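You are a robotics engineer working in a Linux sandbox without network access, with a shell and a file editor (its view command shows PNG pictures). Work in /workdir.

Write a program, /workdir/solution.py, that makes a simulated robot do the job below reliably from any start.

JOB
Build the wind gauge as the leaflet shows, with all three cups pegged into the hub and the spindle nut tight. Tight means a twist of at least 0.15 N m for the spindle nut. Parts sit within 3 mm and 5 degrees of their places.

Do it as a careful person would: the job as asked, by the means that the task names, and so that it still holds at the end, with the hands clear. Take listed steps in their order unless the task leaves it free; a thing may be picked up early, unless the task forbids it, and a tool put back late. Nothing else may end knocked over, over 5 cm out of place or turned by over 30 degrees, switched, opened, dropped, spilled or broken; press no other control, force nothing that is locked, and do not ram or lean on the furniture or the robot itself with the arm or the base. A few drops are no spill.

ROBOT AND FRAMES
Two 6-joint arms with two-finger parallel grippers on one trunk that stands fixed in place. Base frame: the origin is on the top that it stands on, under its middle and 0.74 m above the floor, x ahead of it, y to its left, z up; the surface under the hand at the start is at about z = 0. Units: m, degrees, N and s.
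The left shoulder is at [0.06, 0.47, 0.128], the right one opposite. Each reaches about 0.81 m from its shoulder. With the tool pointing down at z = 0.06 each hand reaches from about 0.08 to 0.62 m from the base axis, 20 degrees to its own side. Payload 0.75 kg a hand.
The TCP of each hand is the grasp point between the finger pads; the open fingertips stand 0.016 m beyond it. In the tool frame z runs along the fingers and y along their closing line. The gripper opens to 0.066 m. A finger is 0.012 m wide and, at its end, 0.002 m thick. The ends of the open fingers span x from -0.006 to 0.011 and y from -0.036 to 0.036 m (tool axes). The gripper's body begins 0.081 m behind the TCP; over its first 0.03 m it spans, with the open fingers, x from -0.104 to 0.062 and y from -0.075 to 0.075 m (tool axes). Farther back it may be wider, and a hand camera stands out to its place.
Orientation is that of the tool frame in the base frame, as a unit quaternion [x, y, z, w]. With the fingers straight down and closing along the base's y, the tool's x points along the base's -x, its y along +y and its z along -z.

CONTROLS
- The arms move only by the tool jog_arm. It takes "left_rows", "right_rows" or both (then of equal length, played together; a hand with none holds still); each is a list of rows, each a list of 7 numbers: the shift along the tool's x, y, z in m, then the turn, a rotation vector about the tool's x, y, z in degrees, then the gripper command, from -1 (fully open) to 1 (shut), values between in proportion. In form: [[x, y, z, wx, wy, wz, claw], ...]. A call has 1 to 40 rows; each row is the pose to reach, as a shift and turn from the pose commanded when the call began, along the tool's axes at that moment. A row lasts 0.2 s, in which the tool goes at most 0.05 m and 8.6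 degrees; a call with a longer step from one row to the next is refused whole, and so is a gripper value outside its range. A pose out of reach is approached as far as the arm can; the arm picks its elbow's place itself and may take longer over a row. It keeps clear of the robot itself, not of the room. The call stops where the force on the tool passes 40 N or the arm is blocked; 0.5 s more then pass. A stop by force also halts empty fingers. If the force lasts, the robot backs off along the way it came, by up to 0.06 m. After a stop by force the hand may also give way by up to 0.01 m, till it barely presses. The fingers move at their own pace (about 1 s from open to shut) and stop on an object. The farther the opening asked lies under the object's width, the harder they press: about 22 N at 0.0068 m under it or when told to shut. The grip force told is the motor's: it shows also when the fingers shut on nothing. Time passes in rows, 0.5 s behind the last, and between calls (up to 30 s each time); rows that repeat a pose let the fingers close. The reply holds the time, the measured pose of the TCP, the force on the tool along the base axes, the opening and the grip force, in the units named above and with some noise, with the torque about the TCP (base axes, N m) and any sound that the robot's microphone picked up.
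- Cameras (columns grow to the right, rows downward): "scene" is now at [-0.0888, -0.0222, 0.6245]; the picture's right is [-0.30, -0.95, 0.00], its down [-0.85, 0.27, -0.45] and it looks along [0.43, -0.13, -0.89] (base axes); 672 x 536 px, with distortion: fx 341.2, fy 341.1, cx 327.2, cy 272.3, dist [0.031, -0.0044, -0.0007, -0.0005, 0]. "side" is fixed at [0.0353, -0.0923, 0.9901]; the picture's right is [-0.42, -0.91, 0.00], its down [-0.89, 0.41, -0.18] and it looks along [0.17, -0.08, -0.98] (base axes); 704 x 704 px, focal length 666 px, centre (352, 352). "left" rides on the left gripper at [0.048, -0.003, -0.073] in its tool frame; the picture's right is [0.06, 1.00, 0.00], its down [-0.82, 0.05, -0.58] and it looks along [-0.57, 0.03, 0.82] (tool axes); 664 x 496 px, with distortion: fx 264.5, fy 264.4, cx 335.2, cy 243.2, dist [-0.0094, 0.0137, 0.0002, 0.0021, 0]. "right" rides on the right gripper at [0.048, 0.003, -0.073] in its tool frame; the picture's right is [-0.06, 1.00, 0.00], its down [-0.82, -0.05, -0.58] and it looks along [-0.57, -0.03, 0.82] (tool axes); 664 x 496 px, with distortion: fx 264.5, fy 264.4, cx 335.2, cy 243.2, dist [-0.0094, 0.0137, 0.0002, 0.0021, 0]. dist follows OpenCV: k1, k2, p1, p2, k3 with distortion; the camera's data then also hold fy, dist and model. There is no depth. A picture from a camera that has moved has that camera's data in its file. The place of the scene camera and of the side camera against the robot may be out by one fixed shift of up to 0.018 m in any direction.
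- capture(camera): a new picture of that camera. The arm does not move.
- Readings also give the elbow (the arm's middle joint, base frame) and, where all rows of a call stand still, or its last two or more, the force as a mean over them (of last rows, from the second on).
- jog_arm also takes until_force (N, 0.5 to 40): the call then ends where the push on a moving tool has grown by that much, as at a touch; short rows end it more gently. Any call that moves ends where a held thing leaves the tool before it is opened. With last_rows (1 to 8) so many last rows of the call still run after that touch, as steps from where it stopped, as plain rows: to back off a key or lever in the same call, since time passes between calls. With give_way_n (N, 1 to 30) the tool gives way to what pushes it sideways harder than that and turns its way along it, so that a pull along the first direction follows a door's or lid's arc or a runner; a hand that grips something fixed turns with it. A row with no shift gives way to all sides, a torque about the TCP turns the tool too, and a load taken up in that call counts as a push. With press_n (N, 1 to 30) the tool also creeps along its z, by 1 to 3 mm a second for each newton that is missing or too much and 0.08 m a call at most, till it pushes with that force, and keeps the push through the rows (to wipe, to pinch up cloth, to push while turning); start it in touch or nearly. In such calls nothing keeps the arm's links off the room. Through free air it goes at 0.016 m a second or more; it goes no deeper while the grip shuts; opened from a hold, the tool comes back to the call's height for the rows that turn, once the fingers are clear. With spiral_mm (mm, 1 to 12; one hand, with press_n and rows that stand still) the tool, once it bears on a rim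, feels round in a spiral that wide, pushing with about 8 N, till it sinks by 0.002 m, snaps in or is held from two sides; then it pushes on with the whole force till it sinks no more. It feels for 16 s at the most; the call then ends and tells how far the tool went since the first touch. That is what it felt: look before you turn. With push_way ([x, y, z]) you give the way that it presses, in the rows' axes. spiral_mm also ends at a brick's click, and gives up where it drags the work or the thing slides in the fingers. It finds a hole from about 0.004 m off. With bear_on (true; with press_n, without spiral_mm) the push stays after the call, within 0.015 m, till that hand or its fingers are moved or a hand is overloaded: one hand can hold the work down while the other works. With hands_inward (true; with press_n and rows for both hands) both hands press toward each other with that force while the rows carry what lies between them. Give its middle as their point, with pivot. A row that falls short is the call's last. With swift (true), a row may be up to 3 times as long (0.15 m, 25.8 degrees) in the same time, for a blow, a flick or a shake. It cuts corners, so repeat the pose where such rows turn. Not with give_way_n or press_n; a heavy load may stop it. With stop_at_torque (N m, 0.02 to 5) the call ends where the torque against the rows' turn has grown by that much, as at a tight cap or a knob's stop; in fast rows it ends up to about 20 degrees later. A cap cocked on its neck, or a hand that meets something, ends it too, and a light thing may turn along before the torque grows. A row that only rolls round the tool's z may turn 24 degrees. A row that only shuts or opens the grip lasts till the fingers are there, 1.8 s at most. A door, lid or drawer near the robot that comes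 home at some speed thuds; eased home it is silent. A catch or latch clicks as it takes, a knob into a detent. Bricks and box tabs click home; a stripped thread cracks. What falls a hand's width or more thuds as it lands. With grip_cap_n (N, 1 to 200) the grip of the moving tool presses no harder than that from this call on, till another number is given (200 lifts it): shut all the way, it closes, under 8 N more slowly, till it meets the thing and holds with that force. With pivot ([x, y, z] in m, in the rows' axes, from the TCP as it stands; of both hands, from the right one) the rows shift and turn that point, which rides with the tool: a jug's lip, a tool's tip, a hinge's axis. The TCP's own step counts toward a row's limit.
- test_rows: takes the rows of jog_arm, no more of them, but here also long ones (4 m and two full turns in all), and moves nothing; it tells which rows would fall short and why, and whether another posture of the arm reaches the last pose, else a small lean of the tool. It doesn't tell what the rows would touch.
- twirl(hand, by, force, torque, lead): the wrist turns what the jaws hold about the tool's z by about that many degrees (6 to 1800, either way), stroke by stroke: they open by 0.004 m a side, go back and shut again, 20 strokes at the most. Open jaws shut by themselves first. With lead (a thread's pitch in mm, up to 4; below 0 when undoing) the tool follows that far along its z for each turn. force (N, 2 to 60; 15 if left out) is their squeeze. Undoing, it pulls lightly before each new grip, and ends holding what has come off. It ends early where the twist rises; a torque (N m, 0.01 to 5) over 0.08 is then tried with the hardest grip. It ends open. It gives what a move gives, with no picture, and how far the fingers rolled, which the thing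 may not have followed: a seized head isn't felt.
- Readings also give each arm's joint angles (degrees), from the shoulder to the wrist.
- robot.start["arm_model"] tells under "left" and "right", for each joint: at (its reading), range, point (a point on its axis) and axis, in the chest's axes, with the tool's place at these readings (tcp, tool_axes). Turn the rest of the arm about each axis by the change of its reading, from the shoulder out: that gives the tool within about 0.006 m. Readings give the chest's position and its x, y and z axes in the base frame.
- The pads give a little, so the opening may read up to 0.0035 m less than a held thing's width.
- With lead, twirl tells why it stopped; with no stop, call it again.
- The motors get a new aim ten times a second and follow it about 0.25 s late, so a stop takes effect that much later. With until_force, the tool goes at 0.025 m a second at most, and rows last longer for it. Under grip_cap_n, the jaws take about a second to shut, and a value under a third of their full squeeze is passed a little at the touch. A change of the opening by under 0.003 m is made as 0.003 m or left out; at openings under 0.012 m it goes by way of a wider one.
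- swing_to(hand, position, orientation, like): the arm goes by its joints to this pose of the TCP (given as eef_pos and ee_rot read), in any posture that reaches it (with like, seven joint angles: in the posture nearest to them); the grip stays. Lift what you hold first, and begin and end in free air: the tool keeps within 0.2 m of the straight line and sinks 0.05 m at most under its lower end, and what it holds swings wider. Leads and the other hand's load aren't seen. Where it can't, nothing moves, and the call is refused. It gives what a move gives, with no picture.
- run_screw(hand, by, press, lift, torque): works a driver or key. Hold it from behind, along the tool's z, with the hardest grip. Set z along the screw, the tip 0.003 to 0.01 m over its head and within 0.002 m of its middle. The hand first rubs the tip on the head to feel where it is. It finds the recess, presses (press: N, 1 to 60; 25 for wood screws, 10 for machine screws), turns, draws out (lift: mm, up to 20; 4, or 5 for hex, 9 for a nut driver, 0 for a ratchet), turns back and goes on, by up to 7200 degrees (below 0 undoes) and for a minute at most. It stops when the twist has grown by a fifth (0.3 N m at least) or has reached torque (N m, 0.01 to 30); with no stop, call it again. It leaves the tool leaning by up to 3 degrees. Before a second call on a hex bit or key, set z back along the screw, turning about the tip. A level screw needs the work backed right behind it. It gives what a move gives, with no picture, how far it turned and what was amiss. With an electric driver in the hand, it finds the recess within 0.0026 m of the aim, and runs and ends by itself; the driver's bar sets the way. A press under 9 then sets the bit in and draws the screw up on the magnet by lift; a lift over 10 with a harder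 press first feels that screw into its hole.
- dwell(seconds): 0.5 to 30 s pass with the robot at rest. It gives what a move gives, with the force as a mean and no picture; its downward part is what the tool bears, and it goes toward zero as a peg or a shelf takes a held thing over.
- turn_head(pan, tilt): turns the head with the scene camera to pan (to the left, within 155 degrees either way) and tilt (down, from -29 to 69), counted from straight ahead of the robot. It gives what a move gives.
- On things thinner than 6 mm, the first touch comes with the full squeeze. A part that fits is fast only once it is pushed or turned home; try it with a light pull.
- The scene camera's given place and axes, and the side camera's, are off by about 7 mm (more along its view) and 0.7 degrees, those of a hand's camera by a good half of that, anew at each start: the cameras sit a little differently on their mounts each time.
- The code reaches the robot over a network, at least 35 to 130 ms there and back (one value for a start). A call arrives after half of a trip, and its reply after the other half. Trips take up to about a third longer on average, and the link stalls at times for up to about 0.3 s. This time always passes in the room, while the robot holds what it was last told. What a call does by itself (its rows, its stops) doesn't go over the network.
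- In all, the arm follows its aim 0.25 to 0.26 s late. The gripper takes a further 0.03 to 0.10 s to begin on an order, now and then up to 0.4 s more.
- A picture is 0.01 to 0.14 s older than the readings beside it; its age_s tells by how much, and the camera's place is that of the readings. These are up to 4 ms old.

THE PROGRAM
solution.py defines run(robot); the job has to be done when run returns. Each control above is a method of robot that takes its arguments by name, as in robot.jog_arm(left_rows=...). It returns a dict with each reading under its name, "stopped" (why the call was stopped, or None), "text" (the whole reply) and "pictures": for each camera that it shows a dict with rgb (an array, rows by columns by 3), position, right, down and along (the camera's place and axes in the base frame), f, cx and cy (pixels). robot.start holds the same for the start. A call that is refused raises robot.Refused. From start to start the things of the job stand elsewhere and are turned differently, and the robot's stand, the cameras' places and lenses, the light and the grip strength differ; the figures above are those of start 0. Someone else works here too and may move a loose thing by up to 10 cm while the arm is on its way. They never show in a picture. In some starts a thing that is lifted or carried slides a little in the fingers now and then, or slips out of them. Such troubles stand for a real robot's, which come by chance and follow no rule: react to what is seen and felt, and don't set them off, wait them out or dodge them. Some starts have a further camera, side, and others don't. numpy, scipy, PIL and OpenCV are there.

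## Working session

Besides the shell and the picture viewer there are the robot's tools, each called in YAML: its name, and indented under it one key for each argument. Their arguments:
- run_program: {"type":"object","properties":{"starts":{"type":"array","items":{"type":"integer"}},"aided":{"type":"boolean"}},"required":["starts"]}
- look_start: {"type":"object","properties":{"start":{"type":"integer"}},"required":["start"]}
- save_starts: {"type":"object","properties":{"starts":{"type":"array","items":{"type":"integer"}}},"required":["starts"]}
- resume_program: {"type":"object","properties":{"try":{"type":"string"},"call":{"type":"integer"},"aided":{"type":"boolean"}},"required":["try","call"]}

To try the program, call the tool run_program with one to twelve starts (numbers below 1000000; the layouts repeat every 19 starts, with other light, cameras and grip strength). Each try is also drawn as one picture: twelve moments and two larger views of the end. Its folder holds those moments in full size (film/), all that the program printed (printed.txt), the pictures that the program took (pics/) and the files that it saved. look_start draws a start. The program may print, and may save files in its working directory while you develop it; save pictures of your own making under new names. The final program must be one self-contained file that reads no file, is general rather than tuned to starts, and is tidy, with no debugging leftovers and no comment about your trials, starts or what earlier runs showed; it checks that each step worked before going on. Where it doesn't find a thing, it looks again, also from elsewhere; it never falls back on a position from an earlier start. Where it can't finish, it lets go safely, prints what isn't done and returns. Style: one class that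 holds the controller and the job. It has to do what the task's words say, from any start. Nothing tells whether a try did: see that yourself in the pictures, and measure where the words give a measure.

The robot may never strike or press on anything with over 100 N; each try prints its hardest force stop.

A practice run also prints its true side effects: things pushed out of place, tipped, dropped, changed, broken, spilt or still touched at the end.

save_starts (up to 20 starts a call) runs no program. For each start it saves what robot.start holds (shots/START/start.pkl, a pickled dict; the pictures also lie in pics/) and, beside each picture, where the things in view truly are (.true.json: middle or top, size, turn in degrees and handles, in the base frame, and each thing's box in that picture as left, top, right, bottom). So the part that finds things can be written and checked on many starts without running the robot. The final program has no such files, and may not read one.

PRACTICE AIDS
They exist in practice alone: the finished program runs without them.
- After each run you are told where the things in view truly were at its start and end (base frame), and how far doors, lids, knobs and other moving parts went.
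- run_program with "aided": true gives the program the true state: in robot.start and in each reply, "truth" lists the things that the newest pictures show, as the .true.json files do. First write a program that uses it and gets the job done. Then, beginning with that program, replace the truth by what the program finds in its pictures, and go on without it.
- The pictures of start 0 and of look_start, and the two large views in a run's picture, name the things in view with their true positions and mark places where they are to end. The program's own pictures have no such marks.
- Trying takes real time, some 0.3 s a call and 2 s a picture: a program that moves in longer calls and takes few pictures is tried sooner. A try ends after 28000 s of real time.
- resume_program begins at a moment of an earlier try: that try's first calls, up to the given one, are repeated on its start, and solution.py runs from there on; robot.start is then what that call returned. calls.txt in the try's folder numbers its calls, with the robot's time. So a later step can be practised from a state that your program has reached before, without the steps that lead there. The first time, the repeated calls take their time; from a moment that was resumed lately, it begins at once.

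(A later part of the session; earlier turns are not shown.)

```bash
cd /workdir && wc -l src/* && cat src/a_geometry* src/b_shapes* 
```

```text
  177 src/a_geometry.py
  164 src/b_shapes.py
  187 src/c_vision.py
  253 src/d_motion.py
  254 src/e_seeing.py
   84 src/f_planning.py
  318 src/g_handling.py
  108 src/h_job.py
 1545 total
"""Builds the wind gauge: bearing, hub, three cups, rain cap and nut on the foot's spindle.

The hand cameras first calibrate both arms against the foot. Every part is then found by fitting its
outline to pictures: on the table, again in the fingers, and once more where it has been put.
"""
from contextlib import suppress
from functools import cache
from types import SimpleNamespace as Record

import cv2
import numpy as np
from scipy.optimize import least_squares
from scipy.spatial import ConvexHull
from scipy.spatial.transform import Rotation

# ---------------------------------------------------------------- poses and arm kinematics

X, Y, Z = np.eye(3)
MM, DEG = 1e-3, np.pi / 180
SIDE = {'left': -1, 'right': 1}
SHOULDER = {hand: np.array([0.06, -0.47 * side, 0.128]) for hand, side in SIDE.items()}
UPPER_ARM, FOREARM, HAND = np.array([0.0595, 0, 0.3]), 0.3, 0.1997
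AXES = (Z, Y, Y, Z, Y, Z)
LIMITS = DEG * np.array([[-172, 172], [-100, 68], [4, 174], [-172, 172], [-102, 123], [-172, 172]])
MASSES = ((1, (0.02, 0, 0.2), 0.8), (2, (0, 0, 0.11), 0.32), (3, (0, 0, 0.25), 0.41),
          (4, (0, 0, 0.04), 0.12), (5, (-0.01, 0, 0.09), 0.55))
GIVE = DEG * np.array([0.4, 0.17, 0.17, 2.5, 0.4, 3.0])  # of each joint, per N m
FRICTION = DEG * np.array([0.24, 0.55, 0.43, 0.1, 0.14, 0.3])  # the lead that a joint needs to move


def unit(v):
    v = np.asarray(v, float)
    return v / np.maximum(np.linalg.norm(v, axis=-1, keepdims=True), 1e-12)


def norm(v):
    return np.linalg.norm(v, axis=-1)


def turn(vector):
    return cv2.Rodrigues(np.asarray(vector, float))[0]


def about(axis, degrees):
    return turn(np.asarray(axis, float) * degrees * DEG)


def rotvec(R):
    return Rotation.from_matrix(R[:3, :3]).as_rotvec()


def pose(R=None, p=(0, 0, 0)):
    T = np.eye(4)
    if R is not None:
        T[:3, :3] = R
    T[:3, 3] = p
    return T


def shift(p):
    return pose(None, p)


def nudge(x):
    """The pose for a shift and a rotation vector."""
    return pose(turn(x[3:6]), x[:3])


def inv(T):
    return pose(T[:3, :3].T, -T[:3, :3].T @ T[:3, 3])


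def apply(T, P):
    return np.asarray(P, float) @ T[:3, :3].T + T[:3, 3]


def gap(A, B):
    """The shift and turn from pose A to pose B, in base axes."""
    return np.r_[B[:3, 3] - A[:3, 3], rotvec(B[:3, :3] @ A[:3, :3].T)]


def moved(T, x):
    return pose(turn(x[3:6]) @ T[:3, :3], T[:3, 3] + x[:3])


def angle(a, b):
    return np.degrees(np.arccos(np.clip(unit(a) @ unit(b), -1, 1)))


def heading(v):
    return np.degrees(np.arctan2(v[1], v[0]))


def tilt(T):
    return angle(T[:3, 2], Z)


def stood_up(T, pivot):
    """A pose turned upright about one of its points by the shortest way."""
    R = about(unit(np.cross(T[:3, 2], Z) + 1e-9 * X), tilt(T)) @ T[:3, :3]
    return pose(R, apply(T, pivot) - R @ pivot)


def grid(*axes):
    return np.stack(np.meshgrid(*axes), -1).reshape(-1, len(axes)).astype(float)


def span(reach, step):
    return np.arange(-round(reach / step), round(reach / step) + 1) * step


def short_of(wanted, value):
    return np.maximum(wanted - value, 0)


def down(yaw=0, lean=0):
    """A tool that points down; its camera is on the side away from yaw, and lean tips the fingers toward yaw."""
    return about(Z, yaw) @ about(Y, -lean) @ np.diag([-1., 1, -1])


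def links(base, q):
    """The frame after each of the six joints of an arm with its shoulder at base, and the tool's."""
    frames, T = [], np.eye(4)
    for axis, a, step in zip(AXES, q, (base, 0 * Z, UPPER_ARM, 0 * Z, FOREARM * Z, 0 * Z)):
        T = T @ pose(turn(axis * a), step)
        frames.append(T)
    return frames + [T @ shift(HAND * Z)]


def tool_at(base, q):
    return links(base, q)[-1]


def jacobian(frames, point):
    axes = np.array([T[:3, :3] @ axis for T, axis in zip(frames, AXES)])
    return np.vstack([np.cross(axes, [point - T[:3, 3] for T in frames[:6]]).T, axes.T])


def postures(base, T):
    """All joint angles, elbow up, that put the tool at T."""
    wrist = T[:3, 3] - HAND * T[:3, 2] - base
    a, d = norm(UPPER_ARM), norm(wrist)
    if not 0.1 < d < a + FOREARM - 0.002:
        return []
    bend = np.arccos((d * d - a * a - FOREARM ** 2) / (2 * a * FOREARM))
    crook = np.arctan2(UPPER_ARM[0], UPPER_ARM[2])
    q0 = np.arctan2(wrist[1], wrist[0])
    q1 = np.arctan2(norm(wrist[:2]), wrist[2]) - np.arctan2(FOREARM * np.sin(bend), a + FOREARM * np.cos(bend)) - crook
    q2 = bend + crook
    W = (turn(Z * q0) @ turn(Y * (q1 + q2))).T @ T[:3, :3]
    both = [np.array([q0, q1, q2, np.arctan2(s * W[1, 2], s * W[0, 2]), s * np.arccos(np.clip(W[2, 2], -1, 1)),
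                      np.arctan2(s * W[2, 1], -s * W[2, 0])]) for s in (1, -1)]
    return [q for q in both if np.all(q > LIMITS[:, 0]) and np.all(q < LIMITS[:, 1])]


def posture_near(base, T, q):
    return min(postures(base, T), key=lambda p: np.abs(p - q).sum(), default=None)


def strain(q):
    """A cost for a posture that is near a joint's end, stretched out or twisted."""
    margins = np.r_[np.minimum(q - LIMITS[:, 0], LIMITS[:, 1] - q), abs(q[4]) - 12 * DEG, q[2] - 25 * DEG] / DEG
    return np.sum(short_of(15, margins) ** 2) / 40 + abs(q[3]) / np.pi


def sag(q):
    """How far each joint's command has to lead for it to bear the arm's weight."""
    frames = links(np.zeros(3), q)
    torque = np.zeros(6)
    for last, centre, mass in MASSES:
        torque[:last + 1] += 9.81 * mass * jacobian(frames, apply(frames[last], centre))[2, :last + 1]
    return GIVE * torque


def mirror(hand):
    """The signs between an arm's readings and the joint angles used here."""
    return np.array([SIDE[hand], 1, 1, SIDE[hand], 1, SIDE[hand]])
# ---------------------------------------------------------------- shapes (given in mm)


def ring(r, z, n=48):
    a = (np.arange(n) + 0.5) * 2 * np.pi / n
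    r = r / np.sqrt(np.cos(np.pi / n))
    return np.column_stack([r * np.cos(a), r * np.sin(a), np.full(n, float(z))])


def lathe(*profile, n=48):
    return np.vstack([ring(r, z, n) for r, z in profile])


def box(xs, ys, zs):
    return np.array([[x, y, z] for x in xs for y in ys for z in zs], float)


def make_shape(colour, solids, marks=(), heart=None):
    """solids: (corners, colour) of convex pieces; marks: (loop, normal of its face, colour on its right or '').

    The heart is the middle of its main patch of colour.
    """
    corners, edges, normals, sharp, colours, planes = [], [], [], [], [], []
    for points, paint in solids:
        first = sum(map(len, corners))
        hull = ConvexHull(points * MM)
        n = hull.equations[:, :3]
        planes.append(np.unique(hull.equations.round(6), axis=0))
        corners.append(points)
        for i, (face, others) in enumerate(zip(hull.simplices, hull.neighbors)):
            for j, k in enumerate(others):
                if paint and k > i and n[i] @ n[k] < 0.99999:
                    edges.append(np.delete(face, j) + first)
                    normals.append((n[i], n[k]))
                    sharp.append(n[i] @ n[k] < 0.8)
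                    colours.append(paint)
    for loop, normal, paint in marks:
        first = sum(map(len, corners))
        corners.append(loop)
        for i in range(len(loop)):
            edges.append((first + i, first + (i + 1) % len(loop)))
            normals.append((normal, normal))
            sharp.append(True)
            colours.append(paint)
    V, E = np.vstack(corners) * MM, np.array(edges)
    along = np.vstack([np.linspace(a, b, 2 + int(norm(b - a) / (6 * MM))) for a, b in V[E]])
    cloud = along[np.unique((along / (5 * MM)).round(), axis=0, return_index=True)[1]]
    middle = (V.min(0) + V.max(0)) / 2
    return Record(colour=colour, V=V, E=E, N=np.array(normals, float), sharp=np.array(sharp), colours=np.array(colours),
                  planes=planes, cloud=cloud, middle=middle, heart=middle if heart is None else np.array(heart) * MM)


def face(inner, outer, inner_z, outer_z, side, colour):
    """The marks round a coloured ring on the upper (1) or lower (-1) side of a part."""
    return [(ring(inner, inner_z, 32)[::side], side * Z, colour), (ring(outer, outer_z)[::-side], side * Z, colour)]


def in_bowl(points):
    return points @ about(X, -90).T + [72.6, 0, 20.9]


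THIRDS = [about(Z, a) for a in (0, 120, 240)]
MOUTH = box((11.6, 24.8), (-6.3, 6.3), (20.3,))[[0, 2, 3, 1]]
BOWL = lathe(*[(25 * np.cos(a), -25 * np.sin(a)) for a in np.arange(10) * np.pi / 19.5], n=40)
SHAPES = {
    'foot': make_shape('green', [(lathe((65, 0), (65, 10.3), (18.6, 19.1), n=72), 'green'),
                                 (lathe((14.6, 19.1), (11.9, 66.3), n=32), 'green'),
                                 (lathe((11.9, 66.3), (19.9, 74.4), (19.9, 82.9)), 'green'),
                                 (lathe((5, 78), (5, 135.7), n=24), 'any'),
                                 (lathe((2.7, 135.7), (2.7, 151), n=16), 'any')], [(ring(15.4, 82.9), Z, '')]),
    'bearing': make_shape('steel', [(lathe((15, 0), (15, 13.8), n=32), 'steel')],
                          face(7.7, 12.6, 13.8, 13.8, 1, 'red') + face(7.7, 12.6, 0, 0, -1, 'red')),
    'hub': make_shape('black', [(lathe((28.9, 0), (28.9, 2.8)), 'black'), (lathe((10.4, 2.8), (10.4, 30.3), n=32), 'black')]
                      + [(box((8.4, 26.9), (-9.3, 9.3), (2.8, 20.3)) @ R.T, 'black') for R in THIRDS],
                      [(ring(5.25, 30.3, 24), Z, '')] + [(MOUTH @ R.T, Z, '') for R in THIRDS]),
    'cup': make_shape('red', [(np.vstack([box((-6, 6), (-6, 6), (1.4, 24.7)), box((-4.5, 4.5), (-4.5, 4.5), (0,))]), 'red'),
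                              (box((6, 48.6), (-3.8, 3.8), (17.3, 24.5)), 'red'), (in_bowl(BOWL), 'red')],
                      [(in_bowl(ring(22.7, 0, 40)), Y, '')], (72.6, -6, 20.9)),
    'cap': make_shape('white', [(lathe((28, 0), (28, 7.8), (8.2, 11.8)), 'any')],
                      face(5.15, 28, 11.8, 7.8, 1, 'white') + face(5.15, 28, 0, 0, -1, 'white')),
    'nut': make_shape('black', [(lathe((12.6, 4), (12.6, 14), n=32), 'black'), (lathe((7, 0), (7, 4), n=24), 'black')],
                      [(ring(2.7, 14, 16), Z, 'any'), (ring(2.7, 0, 16)[::-1], -Z, 'any')]),
    'board': make_shape('wood', [(box((-80, 80), (-150, 150), (0, 8)), 'any')]),
    'leaflet': make_shape('white', [(np.vstack([box((0, 193), (-210, 210), (0,)), box((143,), (-210, 210), (265,))]), 'white')]),
}
SHAPES['leaflet'].cloud = MM * np.array([[x, y, z] for y, z in grid(span(210, 15), np.linspace(0, 265, 18))
                                         for x in np.arange(0.54 * z - 5, 193 - 0.18 * z, 20 if abs(y) == 210 else 200)])
CUP_STAND = make_shape('wood', [(box((-9, 9), (-9, 9), (-4, 17)), 'any')])
FINGER = make_shape('black', [
    (np.vstack([[[-1.4, -0.2, 15.7], [8.1, 0.1, 16.6], [-1.4, 1.8, 15.7], [8.1, 1.7, 16.6]],
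                box((-23.6, 20.9), (5.9, 28.1), (-45.7,))]), 'black'),
    (box((-5, 26), (7, 31), (-70, -33)), ''), (box((-28, 20), (6, 31), (-90, -43)), '')])
BODY = make_shape('black', [(box((-104, 62), (-75, 75), (-200, -81)), 'black'), (box((25, 72), (-25, 25), (-115, -62)), 'black')])


def fingers(opening):
    """The poses of both fingers in the tool's frame."""
    return [np.diag([1., s, 1, 1]) @ shift(Y * opening / 2) for s in (1, -1)]


def distance(shape, P):
    """About how far points lie outside a shape."""
    return np.min([(P @ planes[:, :3].T + planes[:, 3]).max(1) for planes in shape.planes], axis=0)


def hits(shape, eye, P, grow=0.0, upto=1.0):
    """Which of the sight lines from the eye to the points pass through the shape."""
    out = np.zeros(len(P), bool)
    for planes in shape.planes:
        rate = (P - eye) @ planes[:, :3].T
        t = (grow - planes[:, :3] @ eye - planes[:, 3]) / np.where(np.abs(rate) < 1e-12, 1e-12, rate)
        out |= np.where(rate < 0, t, 0).max(1, initial=0) < np.where(rate >= 0, t, upto).min(1, initial=upto)
    return out


# ---------------------------------------------------------------- how the parts lie, are held and sit

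SPINDLE_TIP, BOARD_TOP, OPEN = 0.151, 0.008, 0.066
PAD = np.array([0.003, 0, 0.011])  # where the fingers hold a part, in the tool's frame
SOCKETS = [pose(R) @ shift([0.0182, 0, 0.004]) for R in THIRDS]
BOWL_UP = about(Y, -14) @ about(X, 90)
CUP_RESTS = (np.eye(3), BOWL_UP, about(X, 90), about(Y, 12) @ about(X, 90), about(X, -90))


def resting(tilts, spins=(0,)):
    """Orientations of a round part at these tilts, toward all sides."""
    return [about(Z, yaw) @ about(Y, lean) @ about(Z, spin) for lean in tilts for spin in spins
            for yaw in range(0, 360 if lean % 180 else 1, 30)]


def make_part(count, radius, seat, grips, rests):
    """Its radius from above, its height on the gauge, (width, height of the fingertips) held from above and below, and how it may lie."""
    grips = np.array(grips) * MM
    return Record(count=count, radius=radius * MM, seat=seat * MM, grips=grips, width=grips[0, 0], rests=rests)


PARTS = {
    'cup': make_part(3, 20, 98.5, [(7.2, 0)], [about(Z, yaw) @ R for R in CUP_RESTS for yaw in range(0, 360, 6)]),
    'hub': make_part(1, 25, 94.5, [(20, 23.5), (57, 7)], resting([0], range(0, 120, 15)) + resting([95, 140, 180], (0, 30, 60, 90))),
    'cap': make_part(1, 25, 125.5, [(54, 2), (54, 8)], resting([0, 14, 90, 180])),
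    'nut': make_part(1, 11, 144, [(24.7, 4), (24.7, 11)], resting([0, 25, 45, 90, 155, 180])),
    'bearing': make_part(1, 12, 80, [(29, 5.5)], resting([0, 25, 45, 90]))}
RIMS = {kind: PARTS['hub'].seat + 0.0203 if kind == 'cup' else SPINDLE_TIP for kind in PARTS}  # where a part begins to go in


def wide(width):
    """The opening with which the fingers go round something."""
    return min(width + 0.019, OPEN)


@cache
def grasps(kind):
    """Poses of the tool in a part's frame, each with the width held and a cost."""
    found = []
    for (width, tips), side in zip(PARTS[kind].grips, (1, -1)):
        if kind == 'cup':
            ways = [(about(X, face) @ about(Y, lean) @ down(yaw), [0.025, 0, 0.0209], yaw / 60 + (lean / 25) ** 2)
                    for face, yaw, lean in grid([0, -90, 90], [0, 180], np.arange(-56, 60, 10))]
        else:
            ways = [(down(yaw, lean + 90 * (1 - side)), (tips + side * (5 + 2 * abs(np.sin(lean * DEG))) * MM) * Z,
                     (lean / 18) ** 2 if side > 0 else 52 - abs(lean) / 3.5) for yaw, lean in grid(np.arange(0, 360, 15), span(90, 10))]
        found += [Record(T=pose(R, point - R @ PAD), width=width, cost=cost) for R, point, cost in ways]
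    clear = lambda g: min(distance(FINGER, apply(inv(g.T @ F), SHAPES[kind].cloud)).min() for F in fingers(g.width + 4 * MM)) > 0.5 * MM
    return sorted(filter(clear, found), key=lambda grasp: grasp.cost)
```

```bash
cd /workdir && cat src/c_vision*
```

```text
# ---------------------------------------------------------------- pictures


def soft(x, at, width):
    return 1 / (1 + np.exp(np.clip((at - x) / width, -30, 30)))


def likeness(rgb, colour):
    """From 0 to 1: how much each pixel looks like the colour."""
    r, g, b = np.moveaxis(np.log(np.maximum(rgb, 0) + 6), -1, 0)
    top, redness = rgb.max(-1), r - g - 0.55 * (g - b)
    if colour == 'red':
        return soft(redness, 0.3, 0.04)
    if colour == 'green':
        return soft(-redness, 0.09, 0.03)
    neutral = soft(redness, -0.15, 0.03) * soft(-redness, -0.3, 0.04)
    if colour == 'wood':
        return neutral * soft(r - b, 0.46, 0.04) * soft(top, 60, 8)
    if colour in ('white', 'steel'):
        return neutral * soft(b - r, -0.44, 0.04) * soft(top, 85, 8) + (colour == 'steel') * soft(redness, 0.2, 0.04)
    return neutral * soft(40 * np.clip(b - r, -0.8, 0) - top, -88, 8)


def camera_pose(picture):
    axes = np.column_stack([picture['right'], picture['down'], picture['along']])
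    return pose(Rotation.from_matrix(axes).as_matrix(), picture['position'])


def make_view(picture):
    """A picture with its lens and place; its colours are balanced on the wooden table."""
    rgb = picture['rgb'].astype(np.float32)
    r, g, b = np.moveaxis(np.log(rgb + 6), -1, 0)
    wood = (r - g > 0.12) & (r - g < 0.5) & (g - b > 0.25) & (g - b < 0.7) & (rgb[..., 1] > 70)
    if wood.mean() > 0.03:
        rgb = rgb * (np.float32([168, 124, 80]) / np.median(rgb[wood], axis=0))
    K = np.array([[picture['f'], 0, picture['cx'] - 0.5], [0, picture.get('fy', picture['f']), picture['cy'] - 0.5], [0, 0, 1]])
    return Record(rgb=rgb, T=camera_pose(picture), K=K, dist=np.array(picture.get('dist', np.zeros(5)), float), blockers=[], maps={})


def project(view, P):
    """Pixels of points in the camera's frame."""
    z = np.maximum(P[..., 2], 1e-4)
    x, y = P[..., 0] / z, P[..., 1] / z
    k1, k2, p1, p2, k3 = view.dist
    r2 = np.minimum(x * x + y * y, 3.0)
    k = 1 + r2 * (k1 + r2 * (k2 + r2 * k3))
    return np.stack([view.K[0, 0] * (x * k + 2 * p1 * x * y + p2 * (r2 + 2 * x * x)) + view.K[0, 2],
                     view.K[1, 1] * (y * k + p1 * (r2 + 2 * y * y) + 2 * p2 * x * y) + view.K[1, 2]], -1)


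def on_level(view, uv, z):
    """The points at height z that pixels show."""
    xy = cv2.undistortPoints(np.asarray(uv, float).reshape(-1, 1, 2), view.K, view.dist).reshape(-1, 2)
    rays = np.column_stack([xy, np.ones(len(xy))]) @ view.T[:3, :3].T
    return view.T[:3, 3] + rays * ((z - view.T[2, 3]) / np.minimum(rays[:, 2:], -1e-3))


def sample(image, uv):
    uv = np.clip(uv, -5, 5000).astype(np.float32)
    return cv2.remap(image, uv[..., 0], uv[..., 1], cv2.INTER_LINEAR, borderMode=cv2.BORDER_REPLICATE)


def outline(view, shape, T, blockers=(), spacing=3.0):
    """Points on the edges that a camera sees of a shape at T, behind blockers; all poses in the camera's frame."""
    eye = inv(T)[:3, 3]
    A, B = shape.V[shape.E[:, 0]], shape.V[shape.E[:, 1]]
    painted = np.all(shape.N[:, 0] == shape.N[:, 1], 1) & (shape.colours != '')
    facing = np.einsum('ijk,ik->ij', shape.N, unit(eye - A)) > 0.3 * painted[:, None]
    rim = facing[:, 0] != facing[:, 1]
    e = np.flatnonzero((rim | shape.sharp & facing[:, 0]) & (apply(T, A)[:, 2] > 0.01) & (apply(T, B)[:, 2] > 0.01))
    length = np.minimum(norm(project(view, apply(T, A[e])) - project(view, apply(T, B[e]))), 900)
    ends = np.cumsum(length)
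    s = np.arange(spacing / 2, ends[-1] if len(e) else 0, spacing)
    i = np.searchsorted(ends, s)
    t, e = 1 - (ends[i] - s) / length[i], e[i]
    P = A[e] + t[:, None] * (B[e] - A[e])
    uv = project(view, apply(T, P))
    whole = ~hits(shape, eye, P, -1e-4) & (np.minimum(t, 1 - t) * length[i] > 1.5 * (length[i] > 12))
    ok = whole & (uv > 4).all(1) & (uv < np.array(view.rgb.shape[1::-1]) - 5).all(1)
    for other, place in blockers:
        M = inv(place) @ T
        ok &= ~hits(other, apply(M, eye), apply(M, P - 1.2 * MM * unit(P - eye)), 0.8 * MM)
    e, P, uv = e[ok], P[ok], uv[ok]
    side = unit(np.cross(B[e] - A[e], P - eye))
    side *= np.where(np.sum(side * shape.N[e].sum(1), 1) * rim[e] < 0, -1, 1)[:, None]
    n = unit(project(view, apply(T, P + 1e-5 * unit(B[e] - A[e]))) - uv)[:, ::-1] * [1, -1]
    n *= np.sign(np.sum(n * (project(view, apply(T, P + 1e-5 * side)) - uv), 1))[:, None]
    outer = rim[e] & ~hits(shape, eye, P + 2 * side * norm(P - eye)[:, None] / view.K[0, 0], upto=9.0)
    return Record(P=P, uv=uv, n=n, outer=outer | painted[e], colours=shape.colours[e], shown=ok.sum() / max(whole.sum(), 1))


def find_edges(view, line, reach):
    """How far along its normal each point of an outline finds an edge, and how clear that edge is."""
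    s = np.arange(-reach - 3, reach + 3.1, 0.5)
    at = line.uv[:, None] + s[:, None] * line.n[:, None]
    c = np.mean([sample(view.rgb, at + k * line.n[:, None, ::-1] * [1, -1]) for k in (-1, 0, 1)], axis=0)
    root = 20 * np.sqrt(c + 4)
    step = sum(norm(np.roll(root, k, 1) - np.roll(root, -k, 1)) for k in (1, 2)) / 2
    fits = np.full(step.shape, 0.5)
    for colour in set(line.colours[line.outer]) - {'any', 'steel'}:
        m = line.outer & (line.colours == colour)
        like = likeness(c[m], colour)
        fits[m] = np.roll(like, 4, 1) * (1 - 0.8 * np.roll(like, -4, 1))
    peak = (step >= np.roll(step, 1, 1)) & (step > np.roll(step, -1, 1)) & (np.abs(s) <= reach) & (step > 5)
    clear = fits * peak * step / (step + 25)
    best = np.argmax(clear * np.exp(-0.7 * (s / reach) ** 2), 1).clip(1, len(s) - 2)
    rows = np.arange(len(best))
    a, b, d = step[rows, best - 1], step[rows, best], step[rows, best + 1]
    return s[best] + 0.25 * np.clip((d - a) / np.maximum(2 * b - a - d, 1e-6), -1, 1), clear[rows, best]


def fit_edges(terms, spread, reaches, slack=0.0):
    """Fits numbers x, which spread so much about zero, till outlines lie on edges.

    A term is (view, shape, pose in the camera's frame as a function of x, blockers). Blur may swell each outline a little,
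    and each view may be out by about slack pixels. Gives x and the share of the outlines that found an edge.
    """
    n, views = len(spread), np.unique([id(term[0]) for term in terms])
    prior = np.diag(1 / np.square(np.r_[spread, [0.15] * len(terms), [slack + 0.001] * 2 * len(views)]))
    x, found = np.zeros(len(prior)), []
    for reach in reaches:
        rows, found = [], []
        for (view, shape, place, blockers), own in zip(terms, np.eye(len(terms))):
            line = outline(view, shape, place(x[:n]), blockers)
            if line.outer.sum() >= 8:
                J = [np.sum((project(view, apply(place(x[:n] + 1e-6 * e), line.P)) - line.uv) * line.n, 1) / 1e-6 for e in np.eye(n)]
                flaws = np.column_stack([np.outer(line.outer, own), np.kron(views == id(view), line.n)])
                line.uv += (flaws @ x[n:])[:, None] * line.n
                off, clear = find_edges(view, line, reach)
                rows.append((np.column_stack([*J, flaws]), off, clear * (line.outer | (reach < 2.6))))
                found.extend((short_of(1, (off / 1.45) ** 2) * (clear > 0.12))[line.outer])
        if not rows:
            break
        J, off, clear = map(np.concatenate, zip(*rows))
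        step = 0 * x
        for k in range(1, 6):
            w = clear / (1 + ((off - J @ step) / max(0.5, reach * 0.6 ** k)) ** 2) ** 2 / max(1, reach / 2) ** 2
            step = np.linalg.solve(prior + J.T @ (J * w[:, None]), J.T @ (w * off) - prior @ x)
        x = x + step
    return x[:n], sum(found) / max(len(found), 20)


def colour_map(view, colour, blur):
    if (colour, blur) not in view.maps:
        view.maps[colour, blur] = cv2.GaussianBlur(likeness(view.rgb, colour).astype(np.float32), (0, 0), blur)
    return view.maps[colour, blur]


def contrasts(view, shape, T, shifts, blockers=(), blur=1.5):
    """For each shift of a shape at T (camera's frame): how much more of its colours is within its outline than around."""
    line, total = outline(view, shape, T, blockers), np.zeros(len(shifts))
    use = np.flatnonzero(line.outer & (line.colours != 'any'))
    use = use[::1 + len(use) // 70]
    for colour in set(line.colours[use]):
        own, like = use[line.colours[use] == colour], colour_map(view, colour, blur)
        uv, depth = project(view, apply(T, line.P[own]) + shifts[:, None]), (blur + 0.7) * line.n[own]
        total += np.sum(sample(like, uv - depth) - sample(like, uv + depth), 1)
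    return total * line.shown / max(len(use), 12)


CELL = 2.5 * MM
TABLE = np.dstack(np.meshgrid(np.arange(-0.08, 0.66, CELL), np.arange(-0.76, 0.5, CELL)))


def from_above(view, colour, z):
    """A map of the table: how much the view shows the colour at height z."""
    P = apply(inv(view.T), np.dstack([TABLE, np.full(TABLE.shape[:2], z)]))
    uv = project(view, P)
    seen = (P[..., 2] > 0.4 * norm(P)) & (uv > 0).all(-1) & (uv < view.rgb.shape[1::-1]).all(-1)
    return sample(likeness(view.rgb, colour).astype(np.float32), uv) * seen


def ring_mean(image, inner, outer):
    steps = span(outer, CELL)
    r = np.hypot(steps[:, None], steps)
    kernel = (r >= inner) & (r <= outer)
    return cv2.filter2D(image, -1, kernel / kernel.sum())


def spots(view, colour, radius, z=0.012):
    """The places, likeliest first, where a view shows a patch of this colour and size with wood or the foot around it."""
    around = ring_mean(from_above(view, 'wood', z) + from_above(view, 'green', z), 1.3 * radius + 5 * MM, 1.6 * radius + 11 * MM)
    score = ring_mean(from_above(view, colour, z), 0, radius) * around ** 3
    peaks = (score == cv2.dilate(score, np.ones((15, 15)))) & (score > 0.05)
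    return [np.r_[xy, z] for xy in TABLE[peaks][np.argsort(-score[peaks])]]
```

```bash
cd /workdir && cat src/d_motion*
```

```text
# ---------------------------------------------------------------- the controller and the job

TIGHT, FIRM = 0.15, 0.22  # the least twist on the nut and the one aimed for, in N m
STROKE = 290  # degrees
WALL = 0.58  # the arms go no farther to the left than the robot's own base
PARKED = {'left': [0.3, 0.42, 0.25], 'right': [0.3, -0.47, 0.25]}
ORDER = ('bearing', 'hub', 'cup', 'cup', 'cup', 'cap', 'nut')
TRUNK = np.vstack([lathe(*[(58 if z < 90 else 35, z) for z in range(0, 600, 20)], n=24) * MM]
                  + [lathe(*[(100 if z < 30 else 70, z) for z in range(0, 190, 20)], n=24) * MM + SHOULDER[hand] * [1, 1, 0] for hand in SIDE])


class Setback(Exception):
    """A step did not work out."""


class WindGaugeBuilder:
    def __init__(self, robot):
        self.robot = robot
        self.arms = {hand: Record(hand=hand, base=SHOULDER[hand], offset=np.zeros(6), trim=np.zeros((2, 6)), claw=-1.0,
                                  held=None, hold=None, parked=False, adrift=True) for hand in SIDE}
        self.left, self.right = self.arms['left'], self.arms['right']
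        self.note(robot.start)
        for arm in self.arms.values():
            arm.mount = inv(self.tool(arm)) @ camera_pose(robot.start['pictures'][arm.hand])
            arm.aim = self.command(arm, arm.read)
        self.things, self.boards, self.fixtures = [], [], [TRUNK]
        self.foot, self.scene_shift, self.calibrated, self.tight = None, np.zeros(3), False, False
        self.setbacks, self.dice = 0, np.random.default_rng(0)

    # ------------------------------------------------------------ readings

    def note(self, reply):
        """Takes in a reply; the joint angles are refined by the finer reading of the tool's pose."""
        for hand, arm in self.arms.items():
            q = DEG * np.delete(reply[hand + '_joint angles'], 2) * mirror(hand)
            told = pose(Rotation.from_quat(reply[hand + '_ee_rot']).as_matrix(), reply[hand + '_eef_pos'])
            frames, weight = links(SHOULDER[hand], q), np.repeat([1 / (0.1 * MM), 1 / (0.05 * DEG)], 3)
            A = np.vstack([jacobian(frames, frames[-1][:3, 3]) * weight[:, None], np.eye(6) / (0.04 * DEG)])
            arm.read = q + np.linalg.lstsq(A, np.r_[gap(frames[-1], told) * weight, np.zeros(6)], rcond=None)[0]
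            arm.opening, arm.twist = max(reply[hand + '_grip_width'], 0.0), reply[hand + '_torque'][2]
        return reply

    def after_move(self, arm, reply, in_contact=False):
        """Keeps track of the commanded pose and of what the hand holds."""
        self.note(reply)
        if reply['stopped'] or in_contact:
            arm.aim, arm.adrift = self.command(arm, self.joints(arm)), True
        if arm.held and arm.opening < 0.5 * PARTS[arm.held.kind].width:
            lost, arm.held = arm.held, None
            self.forget(lost)
            raise Setback(f'the {lost.kind} slipped out of the fingers')
        return reply

    @staticmethod
    def joints(arm):
        return arm.read + arm.offset

    def tool(self, arm):
        return tool_at(arm.base, self.joints(arm))

    def forget(self, thing):
        self.things = [t for t in self.things if t is not thing]

    def parts(self, kind, fitted):
        return [t for t in self.things if t.kind == kind and t.fitted == fitted]

    def doubtful(self):
        """The parts on the gauge that are not known to sit right."""
        return [t for t in self.things if not t.fitted and t.T[2, 3] > 0.07 and t is not self.left.held and t is not self.right.held]

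    # ------------------------------------------------------------ moving

    @staticmethod
    def command(arm, q, way=0.0):
        """The pose to ask for so that the soft joints, moving that way, end at q."""
        lead = sag(q) + way * (FRICTION + np.where(way > 0, arm.trim[0], arm.trim[1]))
        return tool_at(SHOULDER[arm.hand], q - arm.offset + lead)

    def jog(self, arm, aims, **options):
        """Plays commanded poses as rows."""
        path = []
        for A, B in zip([arm.aim] + aims, aims):
            step = gap(A, B)
            count = int(max(norm(step[:3]) / 0.045, norm(step[3:]) / (8.2 * DEG))) + 1
            path += [moved(A, step * (k + 1) / count) for k in range(count)]
        while path:
            steps = [inv(arm.aim) @ T for T in path[:40]]
            rows = [[*map(float, D[:3, 3]), *map(float, rotvec(D) / DEG), float(arm.claw)] for D in steps]
            reply = self.robot.jog_arm(**{arm.hand + '_rows': rows}, **options)
            arm.aim, path = path[:40][-1], path[40:]
            if self.after_move(arm, reply, 'press_n' in options)['stopped']:
                break
        return reply

    def swing(self, arm, q, returning=False):
        """Moves all joints evenly to these angles, and back again if the arm is stopped."""
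        start = self.joints(arm)
        way = np.sign(q - start)
        aims = [self.command(arm, p, way) for p in np.linspace(start, q, 40)]
        rows = np.cumsum([0] + [max(norm(step[:3]) / 0.035, norm(step[3:]) / (6.8 * DEG)) for step in map(gap, aims, aims[1:])])
        ends = np.interp(np.linspace(0, rows[-1], 2 + int(rows[-1]))[1:], rows, np.linspace(0, 1, 40))
        reply = self.jog(arm, [self.command(arm, start + t * (q - start), way) for t in ends])
        if not reply['stopped'] and (arm.adrift or np.abs(self.joints(arm) - q).max() > 12 * DEG):
            log('resync', arm.hand, (self.joints(arm) - q) / DEG, start / DEG, q / DEG)
            reply = self.robot.swing_to(hand=arm.hand, position=arm.aim[:3, 3].tolist(), like=np.insert(q * mirror(arm.hand) / DEG, 2, 0).tolist(),
                                        orientation=Rotation.from_matrix(arm.aim[:3, :3]).as_quat().tolist())
            arm.adrift = False
            self.after_move(arm, reply)
        if reply['stopped']:
            if not returning:
                self.swing(arm, start, True)
            raise Setback(f'the {arm.hand} arm was stopped on its way')

    def slide(self, arm, goal, speed=0.06, learn=False):
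        """Moves the tool along a straight line."""
        start, q = self.tool(arm), self.joints(arm)
        whole = gap(start, goal)
        count = int(max(norm(whole[:3]) / (0.2 * speed), norm(whole[3:]) / (5 * DEG))) + 1
        aims = []
        for k in range(1, count + 1):
            last, q = q, posture_near(arm.base, moved(start, whole * k / count), q)
            if q is None or np.abs(q - last).max() > 40 * DEG:
                raise Setback(f'the {arm.hand} arm cannot reach that far')
            way = np.clip((q - last) * count / (0.1 * DEG), -1, 1)
            aims.append(self.command(arm, q, way))
        if self.jog(arm, aims + aims[-1:])['stopped']:
            raise Setback(f'the {arm.hand} hand met something')
        if learn:
            short = np.clip((q - self.joints(arm)) * np.sign(way), -0.25 * DEG, 0.25 * DEG) * (np.abs(way) == 1)
            arm.trim = np.clip(arm.trim + 0.8 * short * [way > 0, way < 0], -FRICTION, 0.8 * DEG)

    def settle(self, arm, goal, within=0.6 * MM, tries=7):
        """Moves the tool through free air and corrects till it is there."""
        for _ in range(tries):
            error = gap(self.tool(arm), goal)
            if norm(error[:3]) < within and norm(error[3:]) < within / 0.08:
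                break
            self.slide(arm, goal, learn=True)

    def roll(self, arm, degrees, pivot=0.0, **options):
        """Turns the hand about a line along its fingers, so far along the tool's x."""
        line = shift(pivot * X)
        angles = [*np.linspace(0, degrees, 2 + int(abs(degrees) / 8))[1:], degrees, degrees]
        return self.jog(arm, [arm.aim @ line @ pose(about(Z, a)) @ inv(line) for a in angles], **options)

    def set_jaws(self, arm, opening):
        claw = 1 - 2 * opening / OPEN
        for _ in range(2):
            if claw != arm.claw or opening and abs(arm.opening - opening) > 4 * MM:
                arm.claw = claw
                self.jog(arm, [arm.aim] * 2)

    def grip(self, arm, width):
        """Shuts the fingers, and opens them again unless they then hold something of this width."""
        self.set_jaws(arm, 0)
        if arm.opening > width + 2 * MM:
            self.jog(arm, [arm.aim] * 2)
        log('shut', arm.opening / MM)
        if abs(arm.opening - width) > 3.5 * MM:
            self.set_jaws(arm, wide(width))
            raise Setback('the fingers did not get hold')

    # ------------------------------------------------------------ keeping clear

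    def obstacles(self, *skip):
        skip = (*skip, self.left.held, self.right.held)
        return np.vstack([apply(t.T, t.shape.cloud) for t in self.things if not any(t is s for s in skip)] + self.fixtures)

    def ground(self, P, margin=3 * MM):
        """The height of the table or board under points."""
        on = [(np.abs(apply(inv(T), P)[..., :2]) < SHAPES['board'].V.max(0)[:2] + margin).all(-1) for T in self.boards]
        return BOARD_TOP * np.any(on, axis=0)

    def clearance(self, arm, q, points, opening, load=None):
        """How far the fingers with a load (shape, pose in the hand) and the rest of the arm are from the points, and all from the ground."""
        frames = links(arm.base, q)
        T, elbow, wrist = frames[-1], frames[2][:3, 3], frames[4][:3, 3]
        along = np.clip((points - elbow) @ (wrist - elbow) / FOREARM ** 2, 0, 1)
        forearm = norm(points - elbow - along[:, None] * (wrist - elbow)).min()
        room = np.array([0.04, min(forearm, WALL - elbow[1], WALL - wrist[1]) - 0.05, wrist[2] - 0.06])
        points = points[norm(points - T[:3, 3]) < 0.27]
        for i, shape, place in [(1, BODY, T)] + [(0, FINGER, T @ F) for F in fingers(opening)] + ([(0, load[0], T @ load[1])] if load else []):
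            P, corners = apply(inv(place), points), apply(place, shape.V)
            near = P[((P > shape.V.min(0) - 0.04) & (P < shape.V.max(0) + 0.04)).all(1)]
            room[i] = min(room[i], distance(shape, near).min(initial=0.04), WALL - corners[:, 1].max())
            room[2] = min(room[2], np.min(corners[:, 2] - self.ground(corners)) - 0.008 * i)
        return room

    def effort(self, arm, path, points, opening, below=np.inf):
        """A cost for taking the tool through these poses, and the posture to begin in; none if it costs more than below."""
        best = below, None
        for first in postures(arm.base, path[0]):
            qs = [first]
            for T in path[1:]:
                q = posture_near(arm.base, T, qs[-1])
                if q is not None and np.abs(q - qs[-1]).max() < 50 * DEG:
                    qs.append(q)
            cost = max(map(strain, qs))
            if len(qs) == len(path) and cost < best[0]:
                room = np.min([self.clearance(arm, q, points, opening) for q in qs], axis=0) / MM
                cost += short_of([12, 30, 1], room) ** 2 @ [1 / 25, 1 / 90, 1 / 4]
                if np.all(room > [0.5, 5, -7]) and cost < best[0]:
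                    best = cost, first
        return best

    def travel(self, arm, q):
        """Swings to joint angles by the first way that keeps clear of everything; the other arm makes room first."""
        other = self.left if arm is self.right else self.right
        arm.parked = True
        self.park(other)
        arm.parked = False
        points, start = self.obstacles(), self.joints(arm)
        room = lambda p: self.clearance(arm, p, points, arm.opening, arm.held and (arm.held.shape, arm.hold))
        need = np.min([[0.022, 0.025, 0.07], room(start) - 2 * MM, room(q) - 2 * MM], axis=0)
        ways = [[]] + [[self.raised(arm, p, height) for p in ends] for height in (0.14, 0.2, 0.26, 0.33) for ends in ([start], [q], [start, q])]
        ways += [[*way[:1], self.home(arm), *way[1:]] for way in ways[::3]]
        best = -np.inf, None
        for way in ways:
            stops = [start, *way, q]
            spare = min(np.min(room(p) - need) for a, b in zip(stops, stops[1:])
                        for p in np.linspace(a, b, 2 + int(np.abs(b - a) @ [30, 30, 20, 12, 12, 6])))
            if spare > best[0]:
                best = spare, stops
            if spare >= 0:
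                break
        log('way', len(best[1]), best[0] / MM, need / MM)
        if best[0] < -0.012:
            raise Setback(f'there is no clear way for the {arm.hand} arm')
        for a, b in zip(best[1], best[1][1:]):
            if np.abs(b - a).max() > 0.2 * DEG:
                self.swing(arm, b)

    @staticmethod
    def raised(arm, q, height):
        """The posture lifted toward a height, as far as the arm reaches."""
        T = tool_at(arm.base, q)
        for _ in range(int((height - T[2, 3]) / 0.02)):
            T = shift(0.02 * Z) @ T
            higher = posture_near(arm.base, T, q)
            if higher is None or np.abs(higher - q).max() > 30 * DEG:
                higher = q - [0, 2.5 * DEG, 0, 0, 0, 0]
                T = tool_at(arm.base, higher)
            q = higher
        return q

    @staticmethod
    def home(arm):
        return min(postures(arm.base, pose(down(), PARKED[arm.hand])), key=strain)

    def park(self, arm):
        if not arm.parked:
            self.travel(arm, self.home(arm))
            arm.parked = True
```

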